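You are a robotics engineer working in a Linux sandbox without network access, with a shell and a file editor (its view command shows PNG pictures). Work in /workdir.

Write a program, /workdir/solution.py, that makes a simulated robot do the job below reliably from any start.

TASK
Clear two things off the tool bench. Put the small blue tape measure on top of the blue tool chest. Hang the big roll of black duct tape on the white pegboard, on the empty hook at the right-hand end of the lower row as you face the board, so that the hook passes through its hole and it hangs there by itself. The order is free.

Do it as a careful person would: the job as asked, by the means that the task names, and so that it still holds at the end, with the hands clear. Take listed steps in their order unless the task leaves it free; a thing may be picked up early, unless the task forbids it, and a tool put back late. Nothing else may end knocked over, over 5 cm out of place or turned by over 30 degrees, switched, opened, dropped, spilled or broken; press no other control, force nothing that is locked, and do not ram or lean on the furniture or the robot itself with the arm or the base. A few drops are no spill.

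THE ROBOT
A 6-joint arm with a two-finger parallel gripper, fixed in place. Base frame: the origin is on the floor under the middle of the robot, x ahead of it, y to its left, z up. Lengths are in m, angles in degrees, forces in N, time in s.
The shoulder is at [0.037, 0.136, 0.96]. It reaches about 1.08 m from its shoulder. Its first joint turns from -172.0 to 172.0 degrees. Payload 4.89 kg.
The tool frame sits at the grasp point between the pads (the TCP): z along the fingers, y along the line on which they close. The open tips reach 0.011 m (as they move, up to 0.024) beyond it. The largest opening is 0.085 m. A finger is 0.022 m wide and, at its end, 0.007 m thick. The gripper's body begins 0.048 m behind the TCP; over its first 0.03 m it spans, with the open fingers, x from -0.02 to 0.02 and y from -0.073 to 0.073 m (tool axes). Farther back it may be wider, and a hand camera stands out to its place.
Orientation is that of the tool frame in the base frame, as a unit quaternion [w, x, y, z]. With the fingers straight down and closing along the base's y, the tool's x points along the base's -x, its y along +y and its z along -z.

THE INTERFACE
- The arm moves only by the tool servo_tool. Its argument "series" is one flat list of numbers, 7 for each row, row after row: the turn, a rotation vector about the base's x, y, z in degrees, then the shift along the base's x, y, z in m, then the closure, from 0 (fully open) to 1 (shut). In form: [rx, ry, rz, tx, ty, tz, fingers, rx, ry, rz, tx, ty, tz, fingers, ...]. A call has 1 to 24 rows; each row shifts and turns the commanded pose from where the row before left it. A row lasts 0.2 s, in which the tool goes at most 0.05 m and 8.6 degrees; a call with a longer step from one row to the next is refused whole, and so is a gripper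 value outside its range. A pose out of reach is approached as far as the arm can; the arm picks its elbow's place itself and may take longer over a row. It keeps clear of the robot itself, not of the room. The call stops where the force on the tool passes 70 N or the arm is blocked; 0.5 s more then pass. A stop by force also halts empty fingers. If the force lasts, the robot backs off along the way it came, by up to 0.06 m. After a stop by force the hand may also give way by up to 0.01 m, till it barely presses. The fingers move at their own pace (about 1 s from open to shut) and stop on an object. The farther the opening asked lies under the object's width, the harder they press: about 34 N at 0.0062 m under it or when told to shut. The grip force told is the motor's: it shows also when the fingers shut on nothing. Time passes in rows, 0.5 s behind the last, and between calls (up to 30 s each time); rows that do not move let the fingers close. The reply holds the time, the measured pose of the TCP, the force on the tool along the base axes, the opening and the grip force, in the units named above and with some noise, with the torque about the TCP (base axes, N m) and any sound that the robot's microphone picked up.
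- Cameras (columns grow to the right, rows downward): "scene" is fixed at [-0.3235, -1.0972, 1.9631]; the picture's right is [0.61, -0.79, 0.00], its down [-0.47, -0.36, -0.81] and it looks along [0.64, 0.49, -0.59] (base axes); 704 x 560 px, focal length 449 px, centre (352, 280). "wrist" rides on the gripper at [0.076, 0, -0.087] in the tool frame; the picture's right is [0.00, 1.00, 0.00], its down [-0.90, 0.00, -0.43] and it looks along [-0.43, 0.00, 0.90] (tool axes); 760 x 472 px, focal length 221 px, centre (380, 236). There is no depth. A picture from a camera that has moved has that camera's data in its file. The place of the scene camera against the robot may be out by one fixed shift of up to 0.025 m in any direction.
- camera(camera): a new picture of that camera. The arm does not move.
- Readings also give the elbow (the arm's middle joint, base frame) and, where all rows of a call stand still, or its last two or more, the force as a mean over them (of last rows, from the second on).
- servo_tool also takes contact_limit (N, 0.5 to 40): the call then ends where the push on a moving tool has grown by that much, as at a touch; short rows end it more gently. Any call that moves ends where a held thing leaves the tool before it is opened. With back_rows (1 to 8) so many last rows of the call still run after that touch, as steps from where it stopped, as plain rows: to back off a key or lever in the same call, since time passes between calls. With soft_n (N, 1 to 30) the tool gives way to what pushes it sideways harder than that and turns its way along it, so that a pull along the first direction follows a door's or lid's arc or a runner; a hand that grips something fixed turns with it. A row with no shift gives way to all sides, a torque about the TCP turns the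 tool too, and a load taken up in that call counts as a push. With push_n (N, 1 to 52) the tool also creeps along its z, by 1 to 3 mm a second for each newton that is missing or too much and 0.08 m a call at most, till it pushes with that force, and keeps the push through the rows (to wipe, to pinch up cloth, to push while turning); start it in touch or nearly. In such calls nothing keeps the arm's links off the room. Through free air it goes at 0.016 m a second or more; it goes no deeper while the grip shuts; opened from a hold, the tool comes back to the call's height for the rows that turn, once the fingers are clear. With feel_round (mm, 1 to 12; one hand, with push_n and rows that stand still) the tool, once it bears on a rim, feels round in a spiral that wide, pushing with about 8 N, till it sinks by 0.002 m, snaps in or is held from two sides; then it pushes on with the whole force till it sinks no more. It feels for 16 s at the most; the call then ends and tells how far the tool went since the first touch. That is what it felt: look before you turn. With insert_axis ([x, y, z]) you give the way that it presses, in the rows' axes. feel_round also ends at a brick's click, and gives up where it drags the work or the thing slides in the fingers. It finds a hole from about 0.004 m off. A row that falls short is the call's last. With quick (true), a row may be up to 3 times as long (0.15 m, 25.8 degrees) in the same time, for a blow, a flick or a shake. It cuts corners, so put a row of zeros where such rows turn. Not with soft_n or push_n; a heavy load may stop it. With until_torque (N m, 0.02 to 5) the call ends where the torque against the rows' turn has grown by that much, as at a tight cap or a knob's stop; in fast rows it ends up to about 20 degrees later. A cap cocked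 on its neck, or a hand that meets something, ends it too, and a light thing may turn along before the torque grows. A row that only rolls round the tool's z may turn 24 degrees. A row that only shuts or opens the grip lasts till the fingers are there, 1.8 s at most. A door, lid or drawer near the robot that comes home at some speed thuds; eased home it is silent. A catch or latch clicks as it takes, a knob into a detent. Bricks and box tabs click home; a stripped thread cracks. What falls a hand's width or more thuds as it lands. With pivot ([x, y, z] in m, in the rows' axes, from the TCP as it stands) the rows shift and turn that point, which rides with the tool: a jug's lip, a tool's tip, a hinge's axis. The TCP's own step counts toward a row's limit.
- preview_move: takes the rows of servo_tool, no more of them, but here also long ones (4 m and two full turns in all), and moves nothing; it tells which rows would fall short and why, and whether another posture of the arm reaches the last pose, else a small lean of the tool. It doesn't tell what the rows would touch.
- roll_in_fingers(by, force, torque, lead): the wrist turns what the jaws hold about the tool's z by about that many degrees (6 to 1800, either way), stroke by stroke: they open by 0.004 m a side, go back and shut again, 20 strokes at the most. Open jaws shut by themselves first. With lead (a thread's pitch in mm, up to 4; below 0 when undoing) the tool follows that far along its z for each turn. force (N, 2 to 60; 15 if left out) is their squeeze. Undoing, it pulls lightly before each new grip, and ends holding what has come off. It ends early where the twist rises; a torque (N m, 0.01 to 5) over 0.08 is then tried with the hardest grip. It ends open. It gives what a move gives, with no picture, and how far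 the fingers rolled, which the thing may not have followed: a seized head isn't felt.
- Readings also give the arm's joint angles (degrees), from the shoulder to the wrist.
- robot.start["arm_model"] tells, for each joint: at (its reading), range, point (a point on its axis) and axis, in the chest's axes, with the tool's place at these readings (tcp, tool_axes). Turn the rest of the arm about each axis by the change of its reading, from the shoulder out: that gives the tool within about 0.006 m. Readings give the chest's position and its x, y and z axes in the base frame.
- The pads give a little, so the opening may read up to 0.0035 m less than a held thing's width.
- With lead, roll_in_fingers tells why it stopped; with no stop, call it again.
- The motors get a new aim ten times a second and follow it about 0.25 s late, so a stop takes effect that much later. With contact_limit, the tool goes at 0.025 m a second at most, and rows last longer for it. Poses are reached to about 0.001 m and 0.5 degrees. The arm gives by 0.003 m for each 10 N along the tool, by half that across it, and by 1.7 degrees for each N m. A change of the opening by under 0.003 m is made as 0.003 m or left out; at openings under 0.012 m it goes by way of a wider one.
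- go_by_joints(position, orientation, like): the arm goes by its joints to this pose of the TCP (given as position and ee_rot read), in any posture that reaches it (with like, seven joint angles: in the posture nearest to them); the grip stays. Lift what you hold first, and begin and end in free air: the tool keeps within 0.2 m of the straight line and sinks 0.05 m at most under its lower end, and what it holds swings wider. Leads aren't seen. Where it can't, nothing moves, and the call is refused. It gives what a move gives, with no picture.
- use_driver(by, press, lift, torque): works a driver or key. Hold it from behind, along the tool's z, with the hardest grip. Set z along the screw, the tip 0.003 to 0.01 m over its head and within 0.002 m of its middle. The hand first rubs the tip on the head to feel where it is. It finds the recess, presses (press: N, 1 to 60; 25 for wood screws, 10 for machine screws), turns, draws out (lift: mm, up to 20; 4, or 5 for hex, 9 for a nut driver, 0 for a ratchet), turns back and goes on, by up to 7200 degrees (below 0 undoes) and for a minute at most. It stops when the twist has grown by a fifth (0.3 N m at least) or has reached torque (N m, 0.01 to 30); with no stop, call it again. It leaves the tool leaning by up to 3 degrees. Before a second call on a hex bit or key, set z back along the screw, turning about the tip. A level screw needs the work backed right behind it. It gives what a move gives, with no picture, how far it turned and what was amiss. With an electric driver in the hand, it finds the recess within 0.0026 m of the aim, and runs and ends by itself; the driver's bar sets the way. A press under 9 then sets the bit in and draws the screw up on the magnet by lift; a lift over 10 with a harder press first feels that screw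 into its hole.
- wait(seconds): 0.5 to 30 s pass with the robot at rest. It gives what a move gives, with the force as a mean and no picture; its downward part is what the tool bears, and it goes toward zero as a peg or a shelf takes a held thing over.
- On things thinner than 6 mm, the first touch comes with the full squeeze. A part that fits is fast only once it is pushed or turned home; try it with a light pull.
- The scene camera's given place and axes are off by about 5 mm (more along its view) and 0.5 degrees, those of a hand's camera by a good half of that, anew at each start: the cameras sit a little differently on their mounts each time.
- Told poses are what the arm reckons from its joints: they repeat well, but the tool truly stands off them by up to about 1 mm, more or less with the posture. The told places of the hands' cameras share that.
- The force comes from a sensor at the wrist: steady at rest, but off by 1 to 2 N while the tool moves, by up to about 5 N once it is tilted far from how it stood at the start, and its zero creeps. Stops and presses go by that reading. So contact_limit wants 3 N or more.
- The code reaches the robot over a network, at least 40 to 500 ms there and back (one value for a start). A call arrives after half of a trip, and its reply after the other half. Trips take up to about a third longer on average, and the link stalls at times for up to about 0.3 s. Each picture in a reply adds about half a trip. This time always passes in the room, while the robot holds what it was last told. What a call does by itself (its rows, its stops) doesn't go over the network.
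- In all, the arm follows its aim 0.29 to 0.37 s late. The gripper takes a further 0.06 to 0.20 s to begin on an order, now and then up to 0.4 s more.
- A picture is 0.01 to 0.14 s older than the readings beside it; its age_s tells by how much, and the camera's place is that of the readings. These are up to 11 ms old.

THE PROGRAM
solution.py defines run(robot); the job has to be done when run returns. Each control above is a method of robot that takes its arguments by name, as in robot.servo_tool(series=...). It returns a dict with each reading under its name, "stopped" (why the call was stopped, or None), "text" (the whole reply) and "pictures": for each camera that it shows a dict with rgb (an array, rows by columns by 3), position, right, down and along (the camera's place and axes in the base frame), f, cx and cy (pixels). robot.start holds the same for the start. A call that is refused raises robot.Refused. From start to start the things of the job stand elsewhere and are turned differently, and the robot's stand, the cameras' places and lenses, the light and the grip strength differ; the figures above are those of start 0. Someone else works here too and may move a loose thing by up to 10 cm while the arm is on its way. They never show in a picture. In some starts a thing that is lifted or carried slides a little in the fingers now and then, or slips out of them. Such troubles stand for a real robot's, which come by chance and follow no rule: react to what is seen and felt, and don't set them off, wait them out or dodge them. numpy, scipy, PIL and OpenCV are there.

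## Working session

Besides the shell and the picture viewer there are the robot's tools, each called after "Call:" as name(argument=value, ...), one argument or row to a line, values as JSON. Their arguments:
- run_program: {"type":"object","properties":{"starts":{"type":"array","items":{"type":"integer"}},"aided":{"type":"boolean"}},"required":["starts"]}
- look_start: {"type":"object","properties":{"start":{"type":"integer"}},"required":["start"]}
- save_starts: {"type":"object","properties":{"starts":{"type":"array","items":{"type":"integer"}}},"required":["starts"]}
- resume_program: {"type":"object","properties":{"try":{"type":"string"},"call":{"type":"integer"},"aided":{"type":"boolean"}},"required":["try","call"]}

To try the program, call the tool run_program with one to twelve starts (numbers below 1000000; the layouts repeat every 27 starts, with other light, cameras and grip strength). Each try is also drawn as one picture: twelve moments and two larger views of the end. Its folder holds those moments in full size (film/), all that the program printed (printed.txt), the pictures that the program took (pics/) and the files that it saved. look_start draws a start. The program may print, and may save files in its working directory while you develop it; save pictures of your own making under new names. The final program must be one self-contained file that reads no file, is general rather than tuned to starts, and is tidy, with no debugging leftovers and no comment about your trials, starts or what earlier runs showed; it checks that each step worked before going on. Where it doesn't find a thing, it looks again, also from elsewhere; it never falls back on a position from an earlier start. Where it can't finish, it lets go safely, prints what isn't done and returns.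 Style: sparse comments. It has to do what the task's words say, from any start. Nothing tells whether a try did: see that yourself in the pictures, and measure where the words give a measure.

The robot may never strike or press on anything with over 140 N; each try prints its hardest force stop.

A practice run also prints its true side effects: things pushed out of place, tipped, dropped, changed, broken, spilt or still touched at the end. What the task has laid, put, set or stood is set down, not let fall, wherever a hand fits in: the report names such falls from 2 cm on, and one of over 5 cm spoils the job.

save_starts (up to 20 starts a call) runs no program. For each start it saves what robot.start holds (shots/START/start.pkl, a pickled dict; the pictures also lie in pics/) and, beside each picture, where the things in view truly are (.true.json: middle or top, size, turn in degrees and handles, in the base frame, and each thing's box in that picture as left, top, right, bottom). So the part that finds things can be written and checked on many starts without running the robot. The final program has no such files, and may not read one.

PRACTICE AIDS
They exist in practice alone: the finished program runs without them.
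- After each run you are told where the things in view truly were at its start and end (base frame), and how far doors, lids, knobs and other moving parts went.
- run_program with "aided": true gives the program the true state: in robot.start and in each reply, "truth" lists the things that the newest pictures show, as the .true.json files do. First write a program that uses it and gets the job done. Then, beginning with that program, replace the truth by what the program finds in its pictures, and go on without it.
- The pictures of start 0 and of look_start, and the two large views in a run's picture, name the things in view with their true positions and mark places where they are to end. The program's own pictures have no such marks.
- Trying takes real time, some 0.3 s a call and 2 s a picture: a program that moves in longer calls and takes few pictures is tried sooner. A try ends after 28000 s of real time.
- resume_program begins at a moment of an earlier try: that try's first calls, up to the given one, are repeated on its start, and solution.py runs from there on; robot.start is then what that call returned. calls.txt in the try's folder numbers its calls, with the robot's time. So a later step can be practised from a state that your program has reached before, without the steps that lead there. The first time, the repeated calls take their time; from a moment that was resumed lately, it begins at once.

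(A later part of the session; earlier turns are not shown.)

View /workdir/viz/m_scene0.jpg

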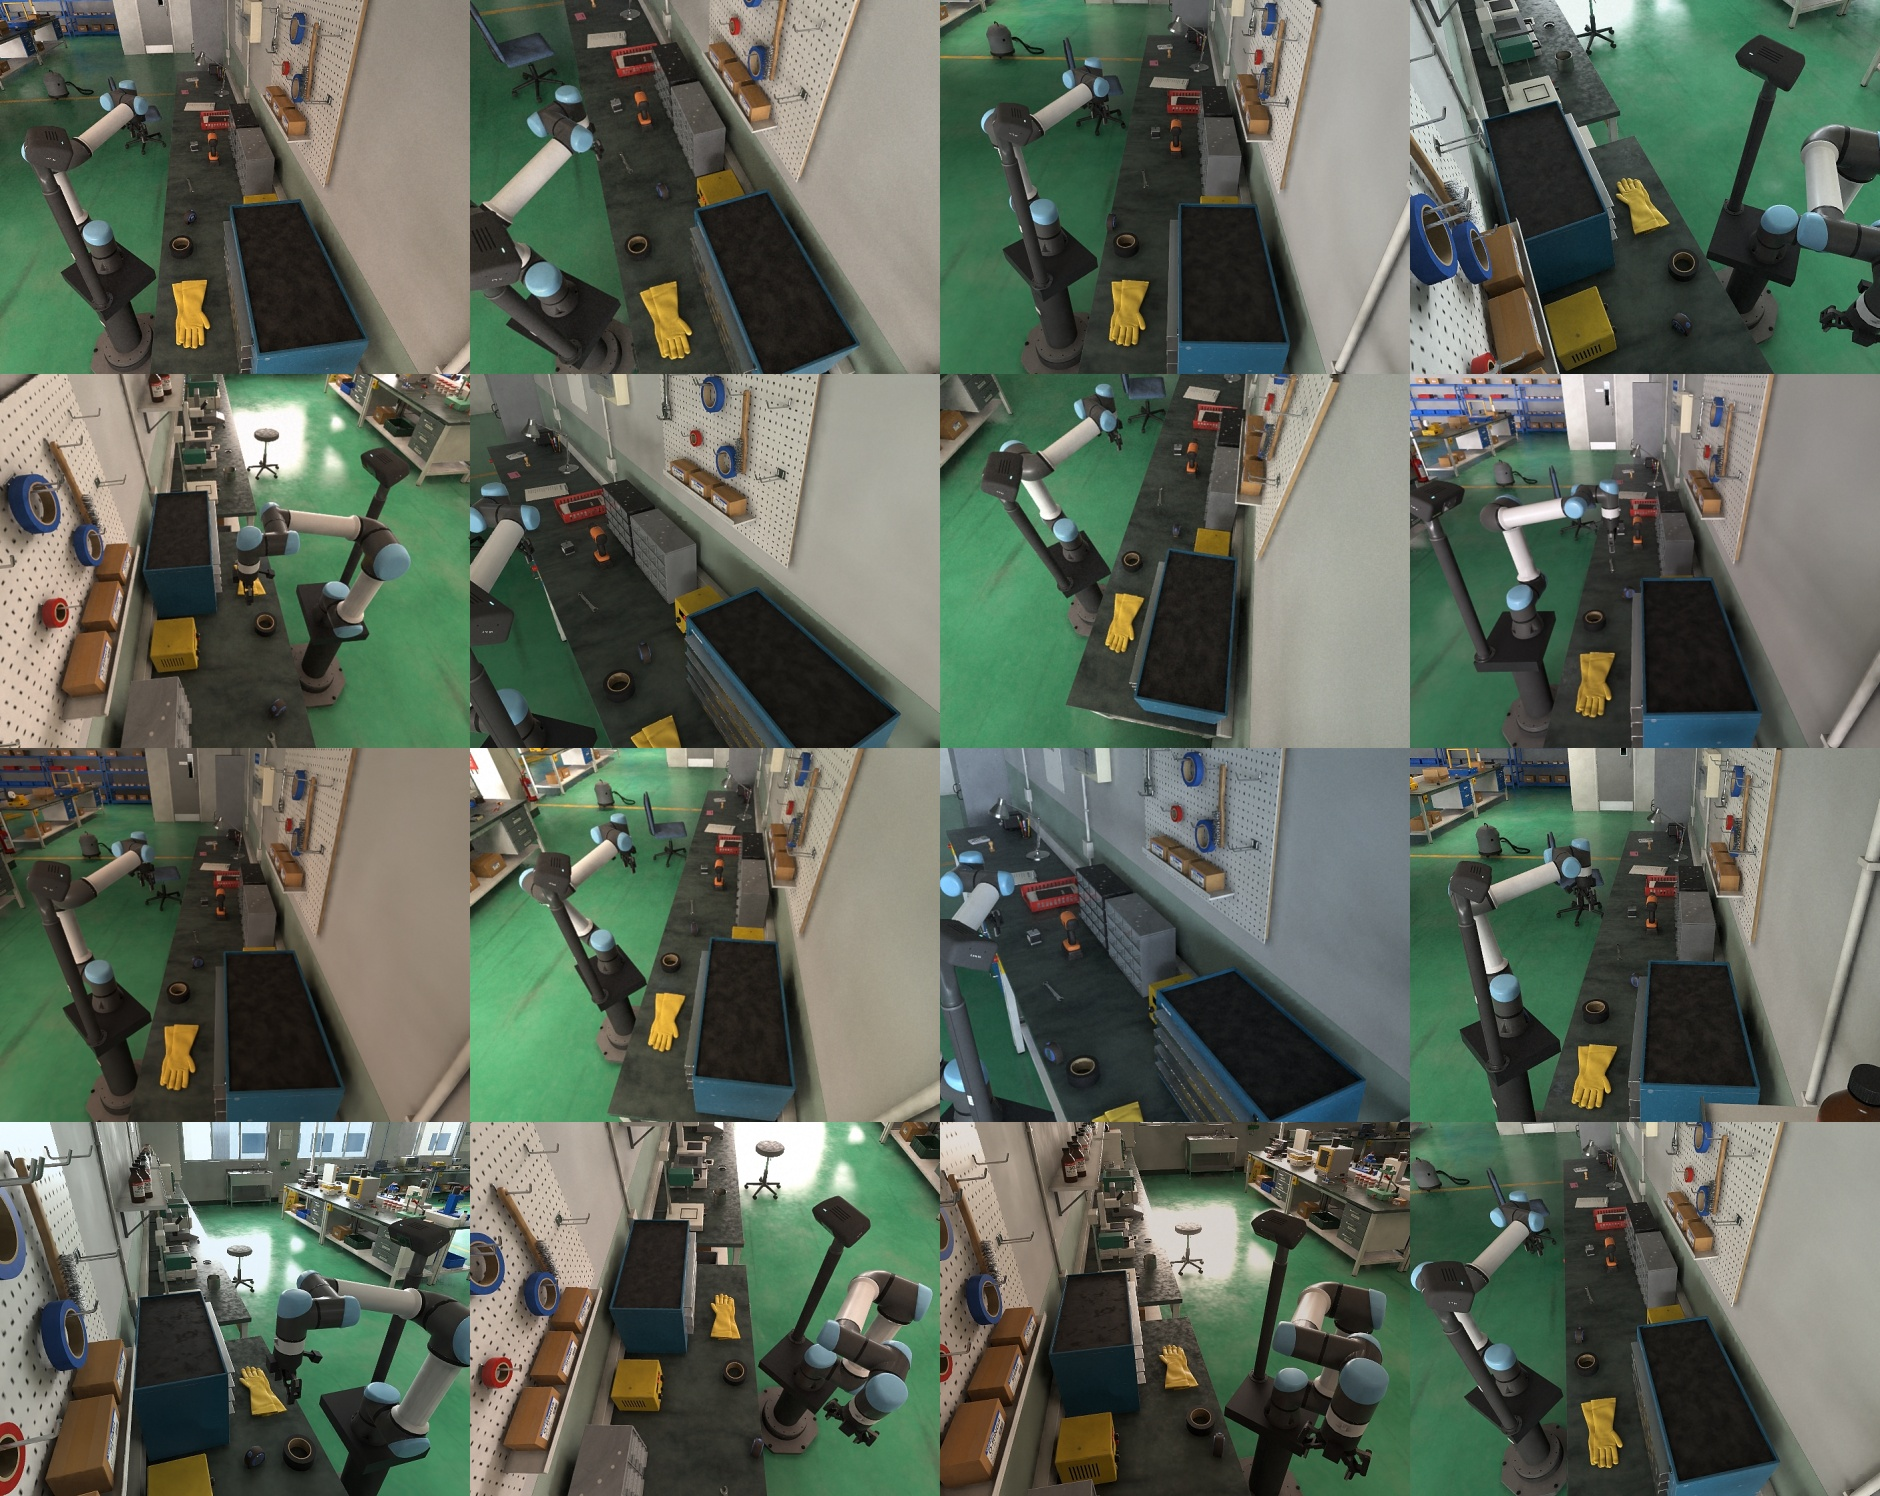

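View /workdir/viz/m_scene1.jpg

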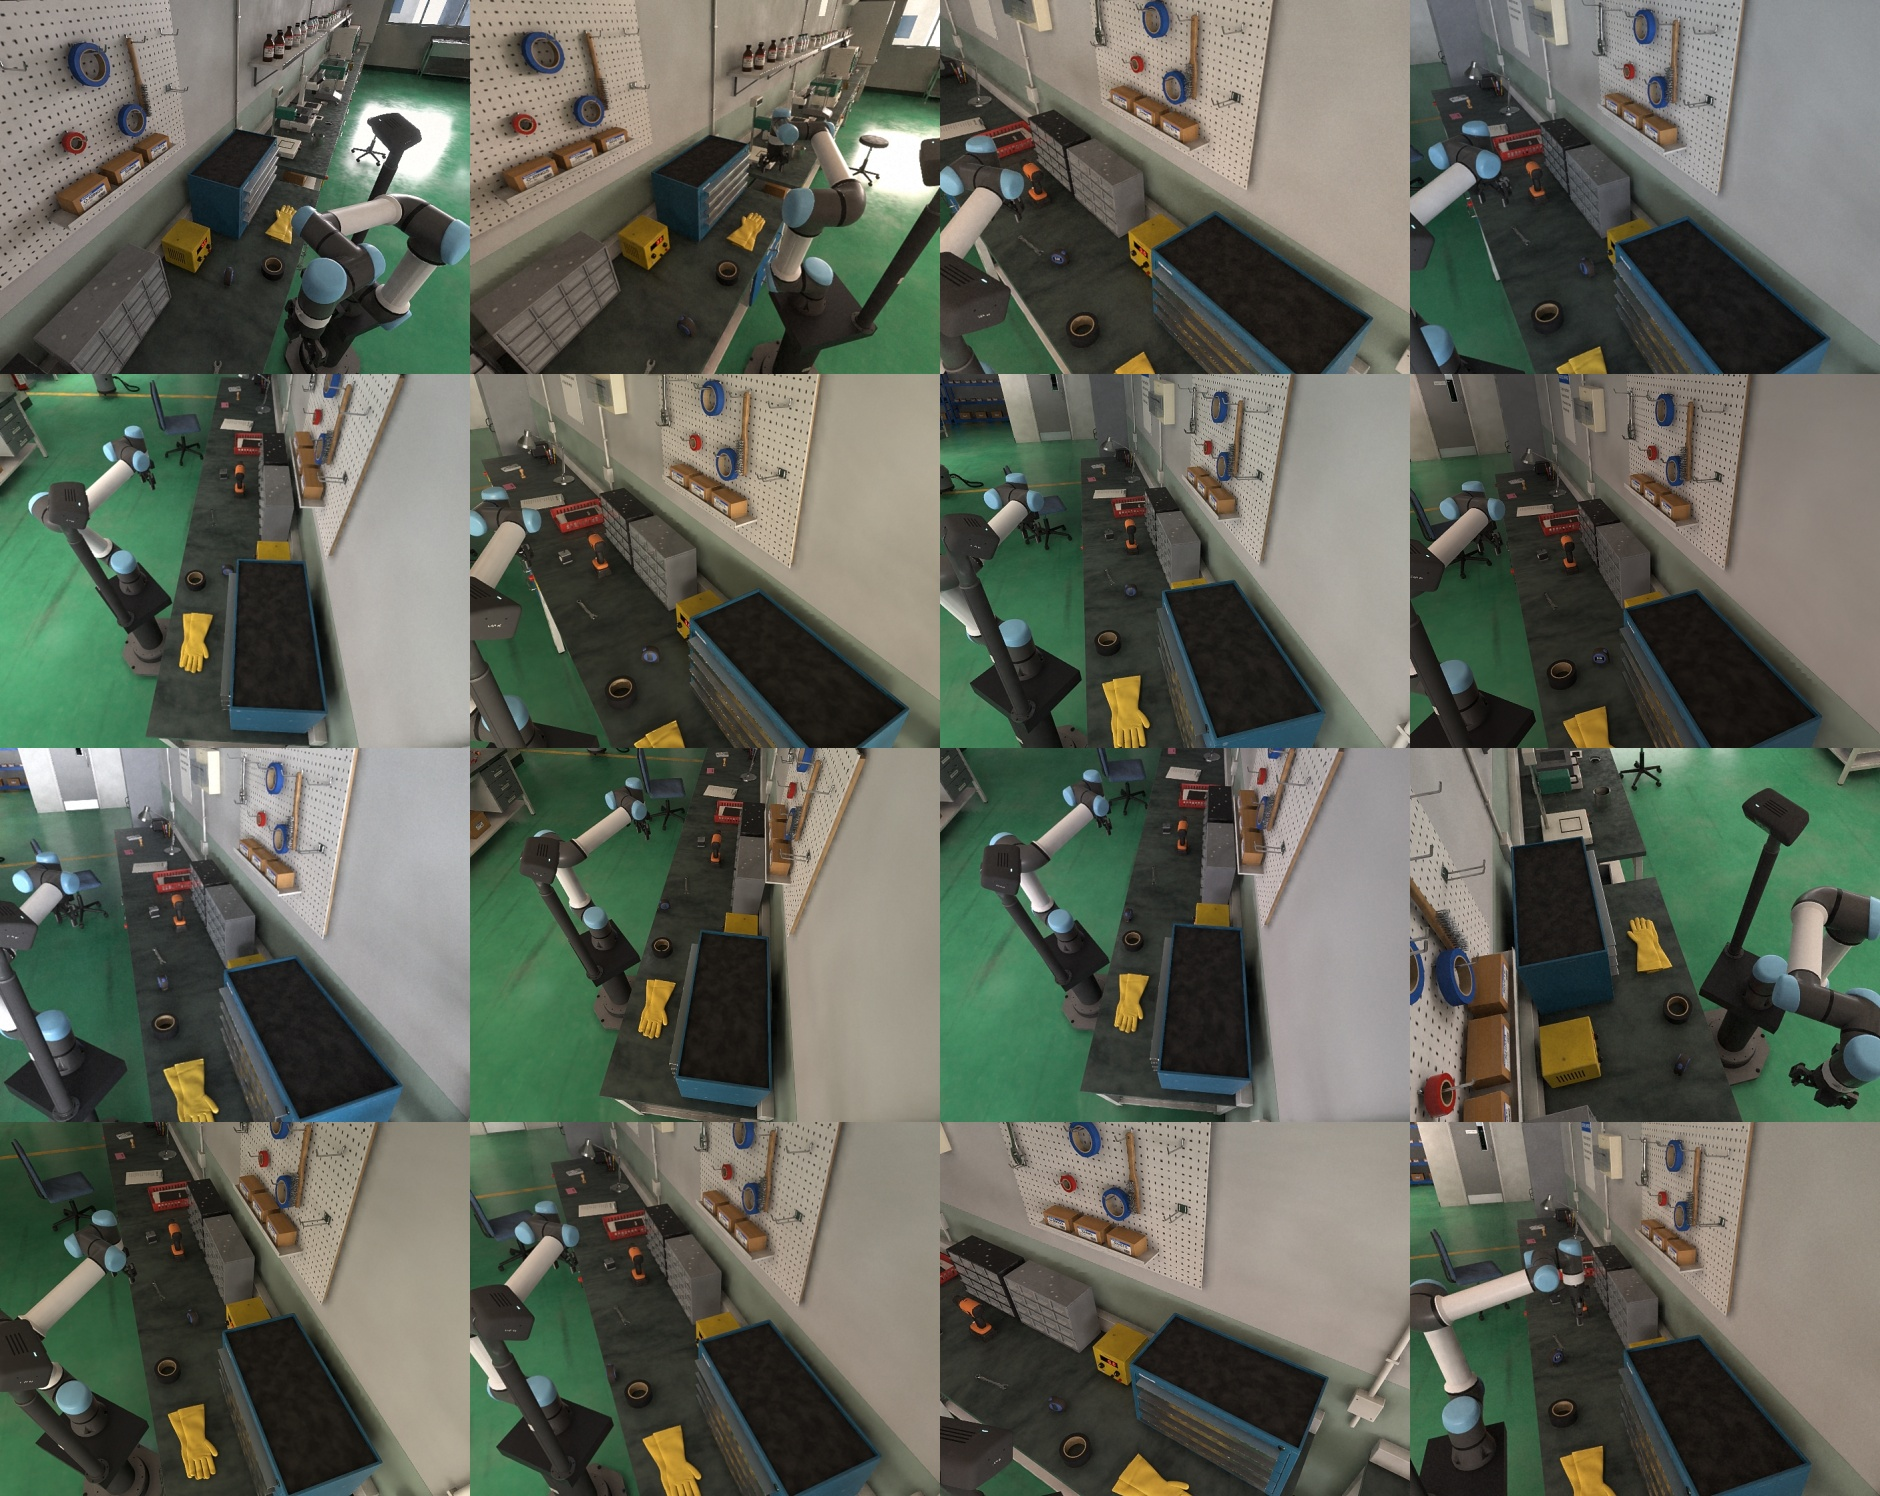

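View /workdir/viz/m_wrist0.jpg

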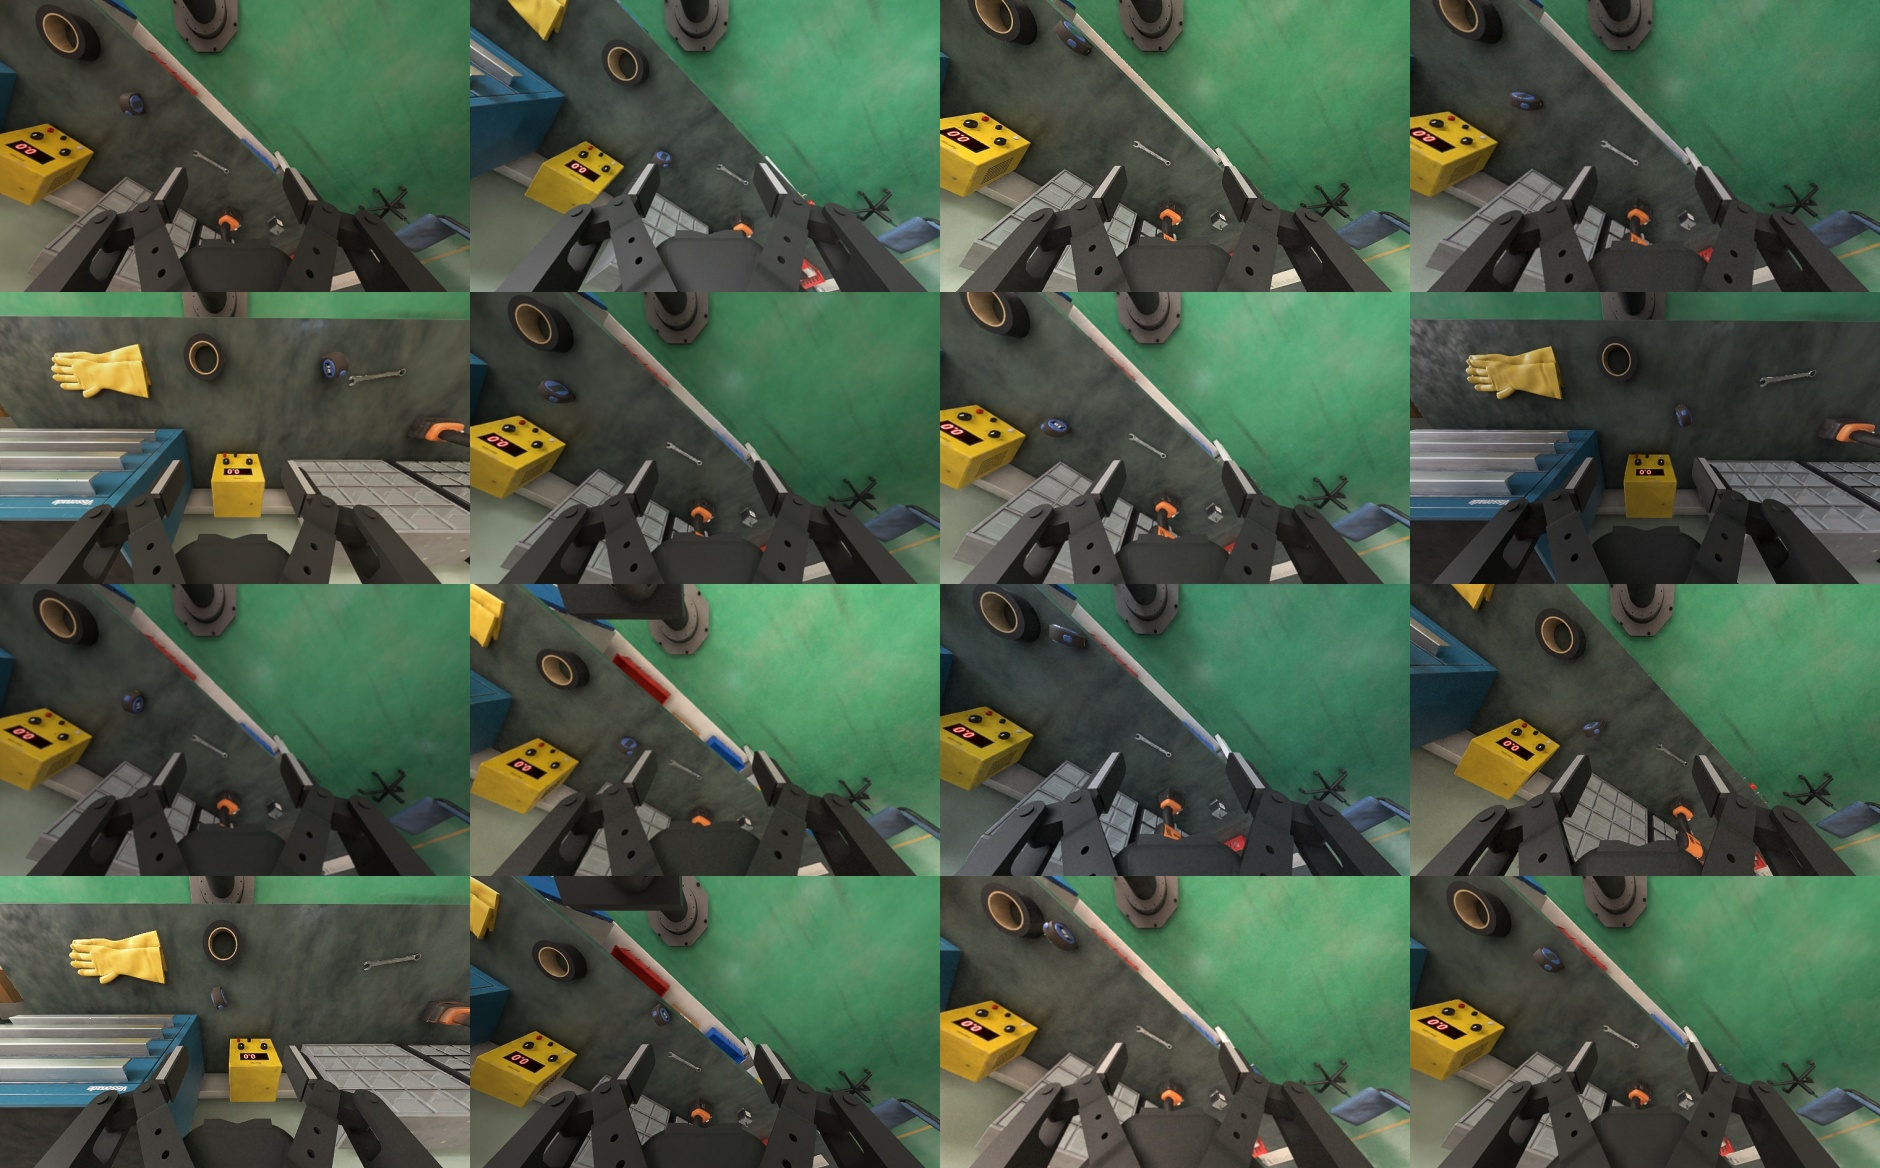

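```bash
cd /workdir; python3 - <<'E'
import pickle,numpy as np
from scipy.spatial.transform import Rotation as Rot
for s in range(0,40,1):
    d=pickle.load(open(f'shots/{s}/start.pkl','rb'))
    q=d['ee_rot'];R=Rot.from_quat([q[1],q[2],q[3],q[0]]).as_matrix();w=d['pictures']['wrist']
    print(s,np.round(R.T@(w['position']-d['position']),4),np.round(R.T@w['along'],3),np.round(R.T@w['right'],3),w['rgb'].shape,d['joint angles'])
E
cat > solution.py <<'E'
import pickle
import numpy as np
from scipy.spatial.transform import Rotation as Rot

def pose(r):
    q=r['ee_rot']
    return np.array(r['position'],float),Rot.from_quat([q[1],q[2],q[3],q[0]]).as_matrix()

def run(robot):
    r=robot.start
    T={t['name']:t for t in r['truth']}
    print(T)
    ch=T['tool chest top']; a=np.radians(ch['yaw']+90)
    n=np.array([np.cos(a),np.sin(a),0]); l=np.array([-n[1],n[0],0]); up=np.array([0,0,1.])
    hook=np.array(T['bottom right pegboard hook']['top'])
    log=[]
    def move(p,R,g=0):
        nonlocal r
        p0,R0=pose(r)
        rv=Rot.from_matrix(R@R0.T).as_rotvec(degrees=True); d=p-p0
        k=int(max(np.ceil(np.linalg.norm(d)/0.04),np.ceil(np.linalg.norm(rv)/7),1))
        row=[*(rv/k),*(d/k),g]
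        while k>0:
            m=min(k,24);k-=m
            r=robot.servo_tool(series=[float(v) for v in row*m])
            print(r['text'],r['stopped'],list(r['pictures']))
        print('err',pose(r)[0]-p)
    def shot(name,cam='wrist'):
        q=robot.camera(camera=cam)
        log.append((name,q))
    def ori(z,x):
        z=z/np.linalg.norm(z); x=x-z*(x@z); x/=np.linalg.norm(x)
        return np.column_stack([x,np.cross(z,x),z])
    down=ori(-up,-n)
    roll=np.array(T['duct tape']['centre']); tm=np.array(T['tape measure']['centre'])
    move(0.5*n+0.1*l+up*1.25,down); shot('over')
    move(roll+up*0.15+n*0.02,down); shot('roll')
    move(tm+up*0.2,down); shot('tm0')
    y=np.radians(T['tape measure']['yaw']); e=np.array([np.cos(y),np.sin(y),0]); e*=np.sign(e@n)
    move(tm+up*0.12,ori(-up,-e)); shot('tm1')
    move(tm+up*0.07,ori(-up,-e)); shot('tm2')
    move(tm+up*0.15,ori(-up,-e))
    move(0.5*n+0.1*l+up*1.25,down)
    move(hook-0.35*n-up*0.1,ori(n,-up)); shot('h0')
    move(hook-0.2*n,ori(n,-up)); shot('h1')
    move(hook-0.2*n,ori(n,l)); shot('h2')
    move(hook-0.12*n+l*0.03,ori(n,l)); shot('h3')
    move(hook-0.14*n+l*0.05+up*0.06,ori(n,l)); shot('h4')
    move(hook-0.2*n,ori(n,-up))
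    move(hook-0.2*n,ori(n,-l)); shot('h5')
    move(hook-0.12*n-l*0.05,ori(n,-l)); shot('h6')
    move(hook-0.12*n-l*0.12,ori(n+0.3*l,-l)); shot('h7')
    move(hook-0.14*n-l*0.05+up*0.08,ori(n,-l)); shot('h8'); shot('sc','scene')
    pickle.dump(log,open('log.pkl','wb'))
E
```

```text
0 [ 0.077  -0.0005 -0.0871] [-0.432  0.002  0.902] [ 0.001  1.    -0.001] (472, 760, 3) [9.4, -1.1, 0.0, 78.4, 77.2, 90.0, 9.4]
1 [ 0.0775  0.0008 -0.0866] [-0.431 -0.     0.902] [-0.  1.  0.] (472, 760, 3) [-9.8, -7.3, 0.0, 84.1, 76.8, 90.1, -9.8]
2 [ 0.0761  0.0007 -0.0867] [-0.431 -0.001  0.902] [-0.  1.  0.] (472, 760, 3) [4.0, -2.9, 0.0, 80.0, 77.2, 90.0, 4.0]
3 [ 0.0754 -0.0009 -0.0866] [-0.429  0.002  0.903] [-0.     1.    -0.002] (472, 760, 3) [5.2, -2.4, 0.0, 79.6, 77.2, 90.1, 5.2]
4 [ 0.0771 -0.0008 -0.0867] [-0.43   0.002  0.903] [ 0.001  1.    -0.001] (472, 760, 3) [0.4, -4.0, 0.0, 81.2, 77.1, 90.1, 0.3]
5 [ 0.0774  0.0005 -0.0869] [-0.431  0.001  0.902] [ 0.001  1.    -0.001] (472, 760, 3) [7.6, -1.7, 0.0, 78.9, 77.2, 90.0, 7.6]
6 [ 0.0755  0.0009 -0.0871] [-0.432 -0.001  0.902] [-0.001  1.     0.   ] (472, 760, 3) [6.4, -2.1, 0.0, 79.3, 77.2, 90.0, 6.4]
7 [ 0.0755 -0.0006 -0.087 ] [-0.429 -0.     0.903] [-0.001  1.     0.   ] (472, 760, 3) [-6.6, -6.2, 0.0, 83.2, 77.0, 90.1, -6.6]
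8 [ 0.0752  0.0001 -0.0868] [-0.431  0.     0.902] [0.002 1.    0.   ] (472, 760, 3) [9.9, -1.0, 0.0, 78.2, 77.3, 90.0, 9.9]
9 [ 0.0767 -0.0012 -0.0865] [-0.43  -0.     0.903] [-0.002  1.    -0.   ] (472, 760, 3) [10.8, -17.7, 0.0, 91.9, 74.2, 90.0, 10.9]
10 [ 0.0756 -0.0012 -0.087 ] [-0.429  0.002  0.903] [ 0.002  1.    -0.001] (472, 760, 3) [8.0, -1.5, 0.0, 78.8, 77.2, 90.1, 8.1]
11 [ 0.0756 -0.0008 -0.0867] [-0.431  0.002  0.902] [ 0.001  1.    -0.001] (472, 760, 3) [-15.0, -8.8, 0.0, 85.3, 76.5, 90.1, -15.0]
12 [ 0.0763  0.0009 -0.0867] [-0.429  0.001  0.903] [ 0.001  1.    -0.   ] (472, 760, 3) [-6.3, -6.3, 0.0, 83.1, 77.0, 90.1, -6.4]
13 [ 0.0764  0.0008 -0.0869] [-0.431 -0.     0.902] [0.001 1.    0.001] (472, 760, 3) [11.5, -17.5, 0.0, 91.7, 74.3, 89.9, 11.5]
14 [ 0.0774  0.     -0.0868] [-0.431 -0.     0.903] [-0.001  1.    -0.   ] (472, 760, 3) [7.7, -1.6, 0.0, 78.9, 77.2, 90.0, 7.8]
15 [ 0.0772 -0.001  -0.0867] [-0.431  0.001  0.903] [ 0.     1.    -0.001] (472, 760, 3) [9.1, -1.2, 0.0, 78.5, 77.3, 90.1, 9.1]
16 [ 0.0752  0.0007 -0.0865] [-0.43   0.001  0.903] [ 0.     1.    -0.001] (472, 760, 3) [8.4, -1.4, 0.0, 78.7, 77.2, 90.0, 8.4]
17 [ 0.0768 -0.0005 -0.0869] [-0.43  -0.002  0.903] [0.    1.    0.002] (472, 760, 3) [-13.8, -8.5, 0.0, 85.1, 76.6, 90.0, -13.8]
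18 [ 0.0755  0.0005 -0.0866] [-0.429  0.001  0.903] [ 0.001  1.    -0.   ] (472, 760, 3) [-12.5, -8.0, 0.0, 84.7, 76.7, 90.0, -12.4]
19 [ 0.0758 -0.0007 -0.0869] [-0.431 -0.001  0.903] [-0.002  1.     0.001] (472, 760, 3) [-16.2, -9.2, 0.0, 85.5, 76.4, 90.1, -16.6]
20 [ 0.0771  0.0003 -0.0868] [-0.431 -0.     0.902] [-0.001  1.     0.   ] (472, 760, 3) [7.6, -18.7, 0.0, 92.6, 73.8, 89.9, 7.4]
21 [ 0.0772 -0.0001 -0.087 ] [-0.43  -0.002  0.903] [-0.001  1.     0.002] (472, 760, 3) [7.8, -1.6, 0.0, 78.9, 77.2, 90.0, 7.8]
22 [ 0.0764 -0.0009 -0.0867] [-0.429 -0.     0.903] [0.002 1.    0.001] (472, 760, 3) [11.8, -17.4, 0.0, 91.7, 74.3, 90.0, 11.8]
23 [ 0.0756  0.001  -0.0868] [-0.43   0.001  0.903] [ 0.     1.    -0.001] (472, 760, 3) [6.6, -2.0, 0.0, 79.2, 77.2, 90.0, 6.6]
24 [ 0.0758 -0.0005 -0.0869] [-0.433  0.001  0.902] [-0.     1.    -0.001] (472, 760, 3) [10.9, -17.7, 0.0, 91.8, 74.2, 90.0, 10.8]
25 [ 0.0773  0.001  -0.0867] [-0.431  0.001  0.902] [-0.001  1.    -0.001] (472, 760, 3) [7.0, -1.9, 0.0, 79.1, 77.2, 90.0, 7.0]
26 [ 0.0761 -0.0009 -0.0869] [-0.429 -0.001  0.903] [-0.     1.     0.001] (472, 760, 3) [8.8, -1.3, 0.0, 78.5, 77.3, 90.0, 8.8]
27 [ 0.0773 -0.0006 -0.087 ] [-0.43   0.001  0.903] [ 0.001  1.    -0.   ] (472, 760, 3) [9.5, -1.1, 0.0, 78.3, 77.3, 90.0, 9.4]
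28 [ 0.0769  0.0006 -0.0867] [-0.43   0.     0.903] [0. 1. 0.] (472, 760, 3) [-9.8, -7.3, 0.0, 84.1, 76.8, 90.2, -10.0]
29 [ 0.0761 -0.0008 -0.0868] [-0.432 -0.002  0.902] [0.    1.    0.003] (472, 760, 3) [4.0, -2.8, 0.0, 79.9, 77.0, 90.0, 4.0]
30 [ 0.0764  0.0008 -0.0868] [-0.431  0.001  0.902] [ 0.001  1.    -0.001] (472, 760, 3) [5.3, -2.4, 0.0, 79.6, 77.2, 90.0, 5.3]
31 [ 0.0761  0.0011 -0.0868] [-0.431  0.     0.902] [0. 1. 0.] (472, 760, 3) [0.4, -4.0, 0.0, 81.1, 77.1, 90.0, 0.4]
32 [ 0.0758  0.0008 -0.0868] [-0.432 -0.     0.902] [-0.001  1.    -0.   ] (472, 760, 3) [7.6, -1.7, 0.0, 78.9, 77.2, 90.0, 7.6]
33 [ 0.0761 -0.0009 -0.0867] [-0.431 -0.001  0.902] [-0.002  1.     0.   ] (472, 760, 3) [6.4, -2.1, 0.0, 79.3, 77.2, 90.0, 6.4]
34 [ 0.0752 -0.0001 -0.0869] [-0.431  0.     0.903] [0. 1. 0.] (472, 760, 3) [-6.7, -6.3, 0.0, 83.2, 76.9, 90.1, -6.7]
35 [ 0.0771 -0.0001 -0.0869] [-0.43   0.002  0.903] [ 0.003  1.    -0.   ] (472, 760, 3) [10.0, -0.9, 0.0, 78.2, 77.3, 90.0, 10.0]
36 [ 0.0761 -0.001  -0.0869] [-0.43   0.     0.903] [-0.002  1.    -0.001] (472, 760, 3) [10.9, -17.7, 0.0, 91.9, 74.2, 90.1, 10.9]
37 [ 0.0775  0.0001 -0.0866] [-0.431 -0.     0.902] [0. 1. 0.] (472, 760, 3) [8.0, -1.6, 0.0, 78.8, 77.2, 90.0, 8.0]
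38 [ 0.0768 -0.0007 -0.0869] [-0.432  0.     0.902] [0.001 1.    0.   ] (472, 760, 3) [-15.0, -8.9, 0.0, 85.3, 76.5, 90.1, -15.0]
39 [ 0.0755 -0.0003 -0.0867] [-0.431 -0.001  0.902] [0.001 1.    0.001] (472, 760, 3) [-6.4, -6.2, 0.0, 83.1, 77.0, 90.0, -6.4]
```

Call:
run_program(
  starts=[0],
  aided=true,
)

```text
start 0: the program ran to its end; ended at 45 s after 32 calls; force stops 0; side effects: none; picture: runs/004_start0/film.png
truly, at the start (base frame, m): tape measure middle [0.501, -0.129, 0.853], turned 1.0 degrees; tool chest top top [0.301, -0.81, 1.17], turned -135.0 degrees; duct tape middle [0.318, -0.247, 0.844], turned 45.0 degrees; bottom right pegboard hook top [0.603, -0.7, 1.603], turned -135.0 degrees
truly, at the end (base frame, m): tape measure middle [0.501, -0.129, 0.853], turned 1.0 degrees; tool chest top top [0.301, -0.81, 1.17], turned -135.0 degrees; duct tape middle [0.318, -0.247, 0.844], turned 45.0 degrees; bottom right pegboard hook top [0.603, -0.7, 1.603], turned -135.0 degrees; wire brush middle [0.751, -0.596, 1.677], turned -45.0 degrees; masking tape middle [0.806, -0.543, 1.565], turned 34.0 degrees; parts box middle [0.758, -0.56, 1.438], turned -137.0 degrees; masking tape middle [0.877, -0.471, 1.769], turned 34.0 degrees
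truly, parts that move: battery charger amps knob turns from 0 (shut) to 270 (open) degrees: 0 at the start, 0 to 0 on the way, 0 at the end; battery charger volts knob turns from 0 (shut) to 270 (open) degrees: 0 at the start, 0 to 0 on the way, 0 at the end; battery charger power button slides from 0 (shut) to 2 (open) mm: -0 at the start, -0 to -0 on the way, -0 at the end; top right seal cabinet drawer slides from 0 (shut) to 125 (open) mm: 0 at the start, 0 to 0 on the way, 0 at the end; second right seal cabinet drawer slides from 0 (shut) to 125 (open) mm: 0 at the start, 0 to 0 on the way, 0 at the end; third right seal cabinet drawer slides from 0 (shut) to 125 (open) mm: 0 at the start, 0 to 0 on the way, 0 at the end; bottom right seal cabinet drawer slides from 0 (shut) to 125 (open) mm: 0 at the start, 0 to 0 on the way, 0 at the end
00e-04]
time_s: 34.8
position: [0.4625, -0.5594, 1.6031]
ee_rot: [0.653, 0.272, 0.653, -0.272]
contact_force: [1.8, 1.4, 2.7]
ft_torque: [0.29, 0.27, -0.29]
finger_gap: 0.0852
grip_force: 0.1
joint angles: [-76.4, 8.0, 0.0, 63.8, 162.0, 58.7, 0.0]
elbow: [0.0811, -0.056, 1.381]
joints allow a turn about the tool's z of: [170.0, -170.0]
chest position: [-0.0, 0.0002, 0.96]
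chest axes: [[1.0, 0.0, 0.0], [0.0, 1.0, 0.0], [0.0, 0.0, 1.0]] None []
err [ 9.21356237e-04 -8.21356237e-04  1.00000000e-04]
time_s: 38.3
position: [0.4612, -0.5582, 1.6029]
ee_rot: [0.271, -0.271, 0.653, -0.653]
contact_force: [2.2, 1.7, 1.7]
ft_torque: [0.19, 0.15, -0.35]
finger_gap: 0.0852
grip_force: 0.1
joint angles: [-76.7, 7.7, 0.0, 64.1, 161.8, 58.2, -90.1]
elbow: [0.0798, -0.0539, 1.3811]
joints allow a turn about the tool's z of: [260.0, -80.0]
chest position: [-0.0, 0.0002, 0.96]
chest axes: [[1.0, 0.0, 0.0], [0.0, 1.0, 0.0], [0.0, 0.0, 1.0]] None []
err [-3.78643763e-04  3.78643763e-04 -1.00000000e-04]
time_s: 40.2
position: [0.4828, -0.6502, 1.6033]
ee_rot: [0.271, -0.272, 0.654, -0.652]
contact_force: [2.0, 2.3, 1.3]
ft_torque: [0.13, 0.13, -0.4]
finger_gap: 0.0852
grip_force: 0.1
joint angles: [-76.7, 22.5, 0.0, 44.8, 157.1, 58.2, -90.1]
elbow: [0.1039, -0.157, 1.3531]
joints allow a turn about the tool's z of: [260.0, -80.0]
chest position: [-0.0, 0.0001, 0.96]
chest axes: [[1.0, 0.0, 0.0], [0.0, 1.0, 0.0], [0.0, 0.0, 1.0]] None []
err [8.15280171e-06 3.02525317e-04 3.00000000e-04]
time_s: 42.1
position: [0.4333, -0.7006, 1.603]
ee_rot: [-0.36, 0.361, -0.608, 0.609]
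contact_force: [1.0, 1.2, 1.9]
ft_torque: [0.14, 0.22, -0.2]
finger_gap: 0.0852
grip_force: 0.0
joint angles: [-87.3, 37.0, 0.0, 21.8, 148.8, 31.5, -90.1]
elbow: [0.0789, -0.255, 1.2999]
joints allow a turn about the tool's z of: [260.0, -80.0]
chest position: [-0.0, 0.0001, 0.96]
chest axes: [[1.0, -0.0001, 0.0], [0.0001, 1.0, 0.0001], [0.0, -0.0001, 1.0]] None []
err [ 5.62748477e-06 -6.00000000e-04  0.00000000e+00]
time_s: 44.1
position: [0.4689, -0.6361, 1.6824]
ee_rot: [-0.274, 0.273, -0.651, 0.653]
contact_force: [1.8, 1.5, 1.0]
ft_torque: [0.12, 0.08, -0.29]
finger_gap: 0.0852
grip_force: 0.1
joint angles: [-78.0, 28.4, 0.0, 22.3, 140.8, 56.5, -89.9]
elbow: [0.109, -0.1962, 1.3338]
joints allow a turn about the tool's z of: [260.0, -80.0]
chest position: [0.0001, 0.0003, 0.96]
chest axes: [[1.0, 0.0001, -0.0001], [-0.0001, 1.0, 0.0], [0.0001, 0.0, 1.0]] None []
err [ 0.00025029  0.00026039 -0.0006    ]
```

```bash
cd /workdir; ls -R runs/004_start0 | head -60; cat runs/004_start0/calls.txt | cut -c1-150 | head -10; head -60 runs/004_start0/printed.txt | cut -c1-400; python3 - <<'E'
import pickle,cv2,numpy as np
L=pickle.load(open('runs/004_start0/log.pkl','rb'))
for n,q in L: print(n,q['pictures'].keys(),q['position'],[t['name'] for t in q['truth']])
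ims={n:list(q['pictures'].values())[0]['rgb'][...,::-1] for n,q in L}
def m(names,f): cv2.imwrite(f,np.vstack([np.hstack([ims[a] for a in names[i:i+2]]) for i in range(0,len(names),2)]))
m(['over','roll','tm0','tm1','tm2','h0'],'viz/a.png')
m(['h1','h2','h3','h4','h5','h6','h7','h8'],'viz/b.png')
E
```

```text
runs/004_start0:
calls.txt
film
film.png
log.pkl
pics
printed.txt
solution.py

runs/004_start0/film:
00_0s.png
01_6s.png
02_12s.png
03_12s.png
04_18s.png
05_23s.png
06_29s.png
07_35s.png
08_40s.png
09_40s.png
10_45s.png
11_45s.png

runs/004_start0/pics:
000_scene.json
000_scene.png
000_wrist.json
000_wrist.png
002_wrist.json
002_wrist.png
005_wrist.json
005_wrist.png
007_wrist.json
007_wrist.png
010_wrist.json
010_wrist.png
012_wrist.json
012_wrist.png
017_wrist.json
017_wrist.png
020_wrist.json
020_wrist.png
022_wrist.json
022_wrist.png
025_wrist.json
025_wrist.png
027_wrist.json
027_wrist.png
031_wrist.json
031_wrist.png
034_wrist.json
034_wrist.png
036_wrist.json
036_wrist.png
038_wrist.json
038_wrist.png
039_scene.json
039_scene.png
1 3.5 s servo_tool
2 3.7 s camera
3 6.2 s servo_tool
4 6.4 s camera
5 8.9 s servo_tool
6 9.1 s camera
7 11.6 s servo_tool
8 11.8 s camera
9 13.3 s servo_tool
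10 13.6 s camera
{'tape measure': {'name': 'tape measure', 'centre': [0.501, -0.129, 0.853], 'size': [0.072, 0.032, 0.067], 'yaw': 1.0, 'tilt': 1, 'foot_top_z': [0.82, 0.887]}, 'tool chest top': {'name': 'tool chest top', 'top': [0.301, -0.81, 1.17], 'size': [0.576, 0.276], 'yaw': -135.0}, 'duct tape': {'name': 'duct tape', 'centre': [0.318, -0.247, 0.844], 'size': [0.115, 0.115, 0.048], 'yaw': 45.0, 'tilt': 0, 'f
time_s: 3.5
position: [0.4234, -0.2831, 1.2504]
ee_rot: [0.0, 0.38, 0.925, 0.001]
contact_force: [0.0, 0.0, -0.1]
ft_torque: [-0.01, 0.02, -0.03]
finger_gap: 0.0852
grip_force: 0.0
joint angles: [-54.9, -4.8, 0.0, 78.7, 73.8, 89.9, -10.2]
elbow: [0.0448, 0.033, 1.3829]
joints allow a turn about the tool's z of: [180.0, -160.0]
chest position: [-0.0, 0.0001, 0.96]
chest axes: [[1.0, -0.0001, 0.0], [0.0001, 1.0, 0.0], [0.0, 0.0, 1.0]] None []
err [-0.00086407 -0.00025729  0.0004    ]
time_s: 6.2
position: [0.3326, -0.2609, 0.9937]
ee_rot: [0.0, 0.384, 0.923, 0.001]
contact_force: [-0.8, 0.2, 0.4]
ft_torque: [-0.04, -0.12, 0.01]
finger_gap: 0.0852
grip_force: 0.1
joint angles: [-64.6, -15.8, 0.0, 125.6, 109.7, 89.9, -19.5]
elbow: [0.0171, 0.1081, 1.369]
joints allow a turn about the tool's z of: [190.0, -150.0]
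chest position: [-0.0, 0.0002, 0.96]
chest axes: [[1.0, 0.0, 0.0], [0.0, 1.0, 0.0], [0.0, 0.0, 1.0]] None []
err [ 0.00045786  0.00024214 -0.0003    ]
time_s: 8.9
position: [0.5011, -0.1286, 1.0534]
ee_rot: [-0.001, 0.384, 0.923, -0.002]
contact_force: [-0.6, -0.2, -0.5]
ft_torque: [0.03, -0.08, 0.0]
finger_gap: 0.0852
grip_force: 0.0
joint angles: [-33.0, -5.7, 0.0, 108.6, 102.8, 90.3, 12.2]
elbow: [0.028, 0.0291, 1.383]
joints allow a turn about the tool's z of: [160.0, -180.0]
chest position: [-0.0, 0.0002, 0.96]
chest axes: [[1.0, 0.0001, 0.0], [-0.0001, 1.0, 0.0], [0.0, 0.0, 1.0]] None []
err [1.e-04 4.e-04 4.e-04]
time_s: 11.6
position: [0.5017, -0.1296, 0.9731]
ee_rot: [-0.001, -0.01, 1.0, -0.001]
contact_force: [-0.7, 0.5, 0.2]
ft_torque: [-0.08, -0.08, 0.0]
finger_gap: 0.0852
grip_force: 0.0
joint angles: [-33.2, -1.7, 0.0, 117.4, 115.7, 90.1, -34.3]
elbow: [0.053, 0.013, 1.3852]
joints allow a turn about the tool's z of: [210.0, -140.0]
chest position: [-0.0, 0.0002, 0.96]
chest axes: [[1.0, 0.0, 0.0], [0.0, 1.0, 0.0], [0.0, 0.0, 1.0]] None []
err [ 7.e-04 -6.e-04  1.e-04]
time_s: 13.3
position: [0.4999, -0.1291, 0.9231]
ee_rot: [0.003, -0.009, 1.0, 0.002]
contact_force: [-0.3, 0.6, 0.3]
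ft_torque: [-0.08, -0.04, 0.0]
finger_gap: 0.0852
grip_force: 0.0Traceback (most recent call last):
  File "<stdin>", line 3, in <module>
KeyError: 'position'
```

View /workdir/viz/a.png

```text
The path /workdir/viz/a.png does not exist. Please provide a valid path.
```

View /workdir/viz/b.png

```text
The path /workdir/viz/b.png does not exist. Please provide a valid path.
```

```bash
cd /workdir; python3 - <<'E'
import pickle,cv2,numpy as np
L=pickle.load(open('runs/004_start0/log.pkl','rb'))
print(L[0][1].keys(),L[0][1]['text'])
for t in L[8][1]['truth']: print(t)
ims={n:list(q['pictures'].values())[0]['rgb'][...,::-1] for n,q in L}
def m(names,f): cv2.imwrite(f,np.vstack([np.hstack([ims[a] for a in names[i:i+2]]) for i in range(0,len(names),2)]))
m(['over','roll','tm0','tm1','tm2','h0'],'viz/a.png')
m(['h1','h2','h3','h4','h5','h6','h7','h8'],'viz/b.png')
E
```

```text
dict_keys(['stopped', 'text', 'taken', 'truth', 'pictures']) taken
{'name': 'tape measure', 'centre': [0.501, -0.129, 0.853], 'size': [0.072, 0.032, 0.067], 'yaw': 1.0, 'tilt': 1, 'foot_top_z': [0.82, 0.887]}
{'name': 'tool chest top', 'top': [0.301, -0.81, 1.17], 'size': [0.576, 0.276], 'yaw': -135.0}
{'name': 'duct tape', 'centre': [0.318, -0.247, 0.844], 'size': [0.115, 0.115, 0.048], 'yaw': 45.0, 'tilt': 0, 'foot_top_z': [0.82, 0.868]}
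{'name': 'bottom right pegboard hook', 'top': [0.603, -0.7, 1.603], 'size': [0.006, 0.042], 'yaw': -135.0}
{'name': 'wire brush', 'centre': [0.751, -0.596, 1.677], 'size': [0.266, 0.03, 0.04], 'yaw': -45.0, 'tilt': 88, 'foot_top_z': [1.544, 1.811], 'handles': [[0.759, -0.604, 1.754]]}
{'name': 'masking tape', 'centre': [0.806, -0.543, 1.565], 'size': [0.112, 0.112, 0.025], 'yaw': 34.0, 'tilt': 93, 'foot_top_z': [1.495, 1.634]}
{'name': 'parts box', 'centre': [0.758, -0.56, 1.438], 'size': [0.13, 0.07, 0.06], 'yaw': -137.0, 'tilt': 0, 'foot_top_z': [1.408, 1.468]}
{'name': 'masking tape', 'centre': [0.877, -0.471, 1.769], 'size': [0.112, 0.112, 0.025], 'yaw': 34.0, 'tilt': 93, 'foot_top_z': [1.699, 1.838]}
{'name': 'parts box', 'centre': [0.871, -0.447, 1.438], 'size': [0.13, 0.07, 0.06], 'yaw': -135.0, 'tilt': 0, 'foot_top_z': [1.408, 1.468]}
```

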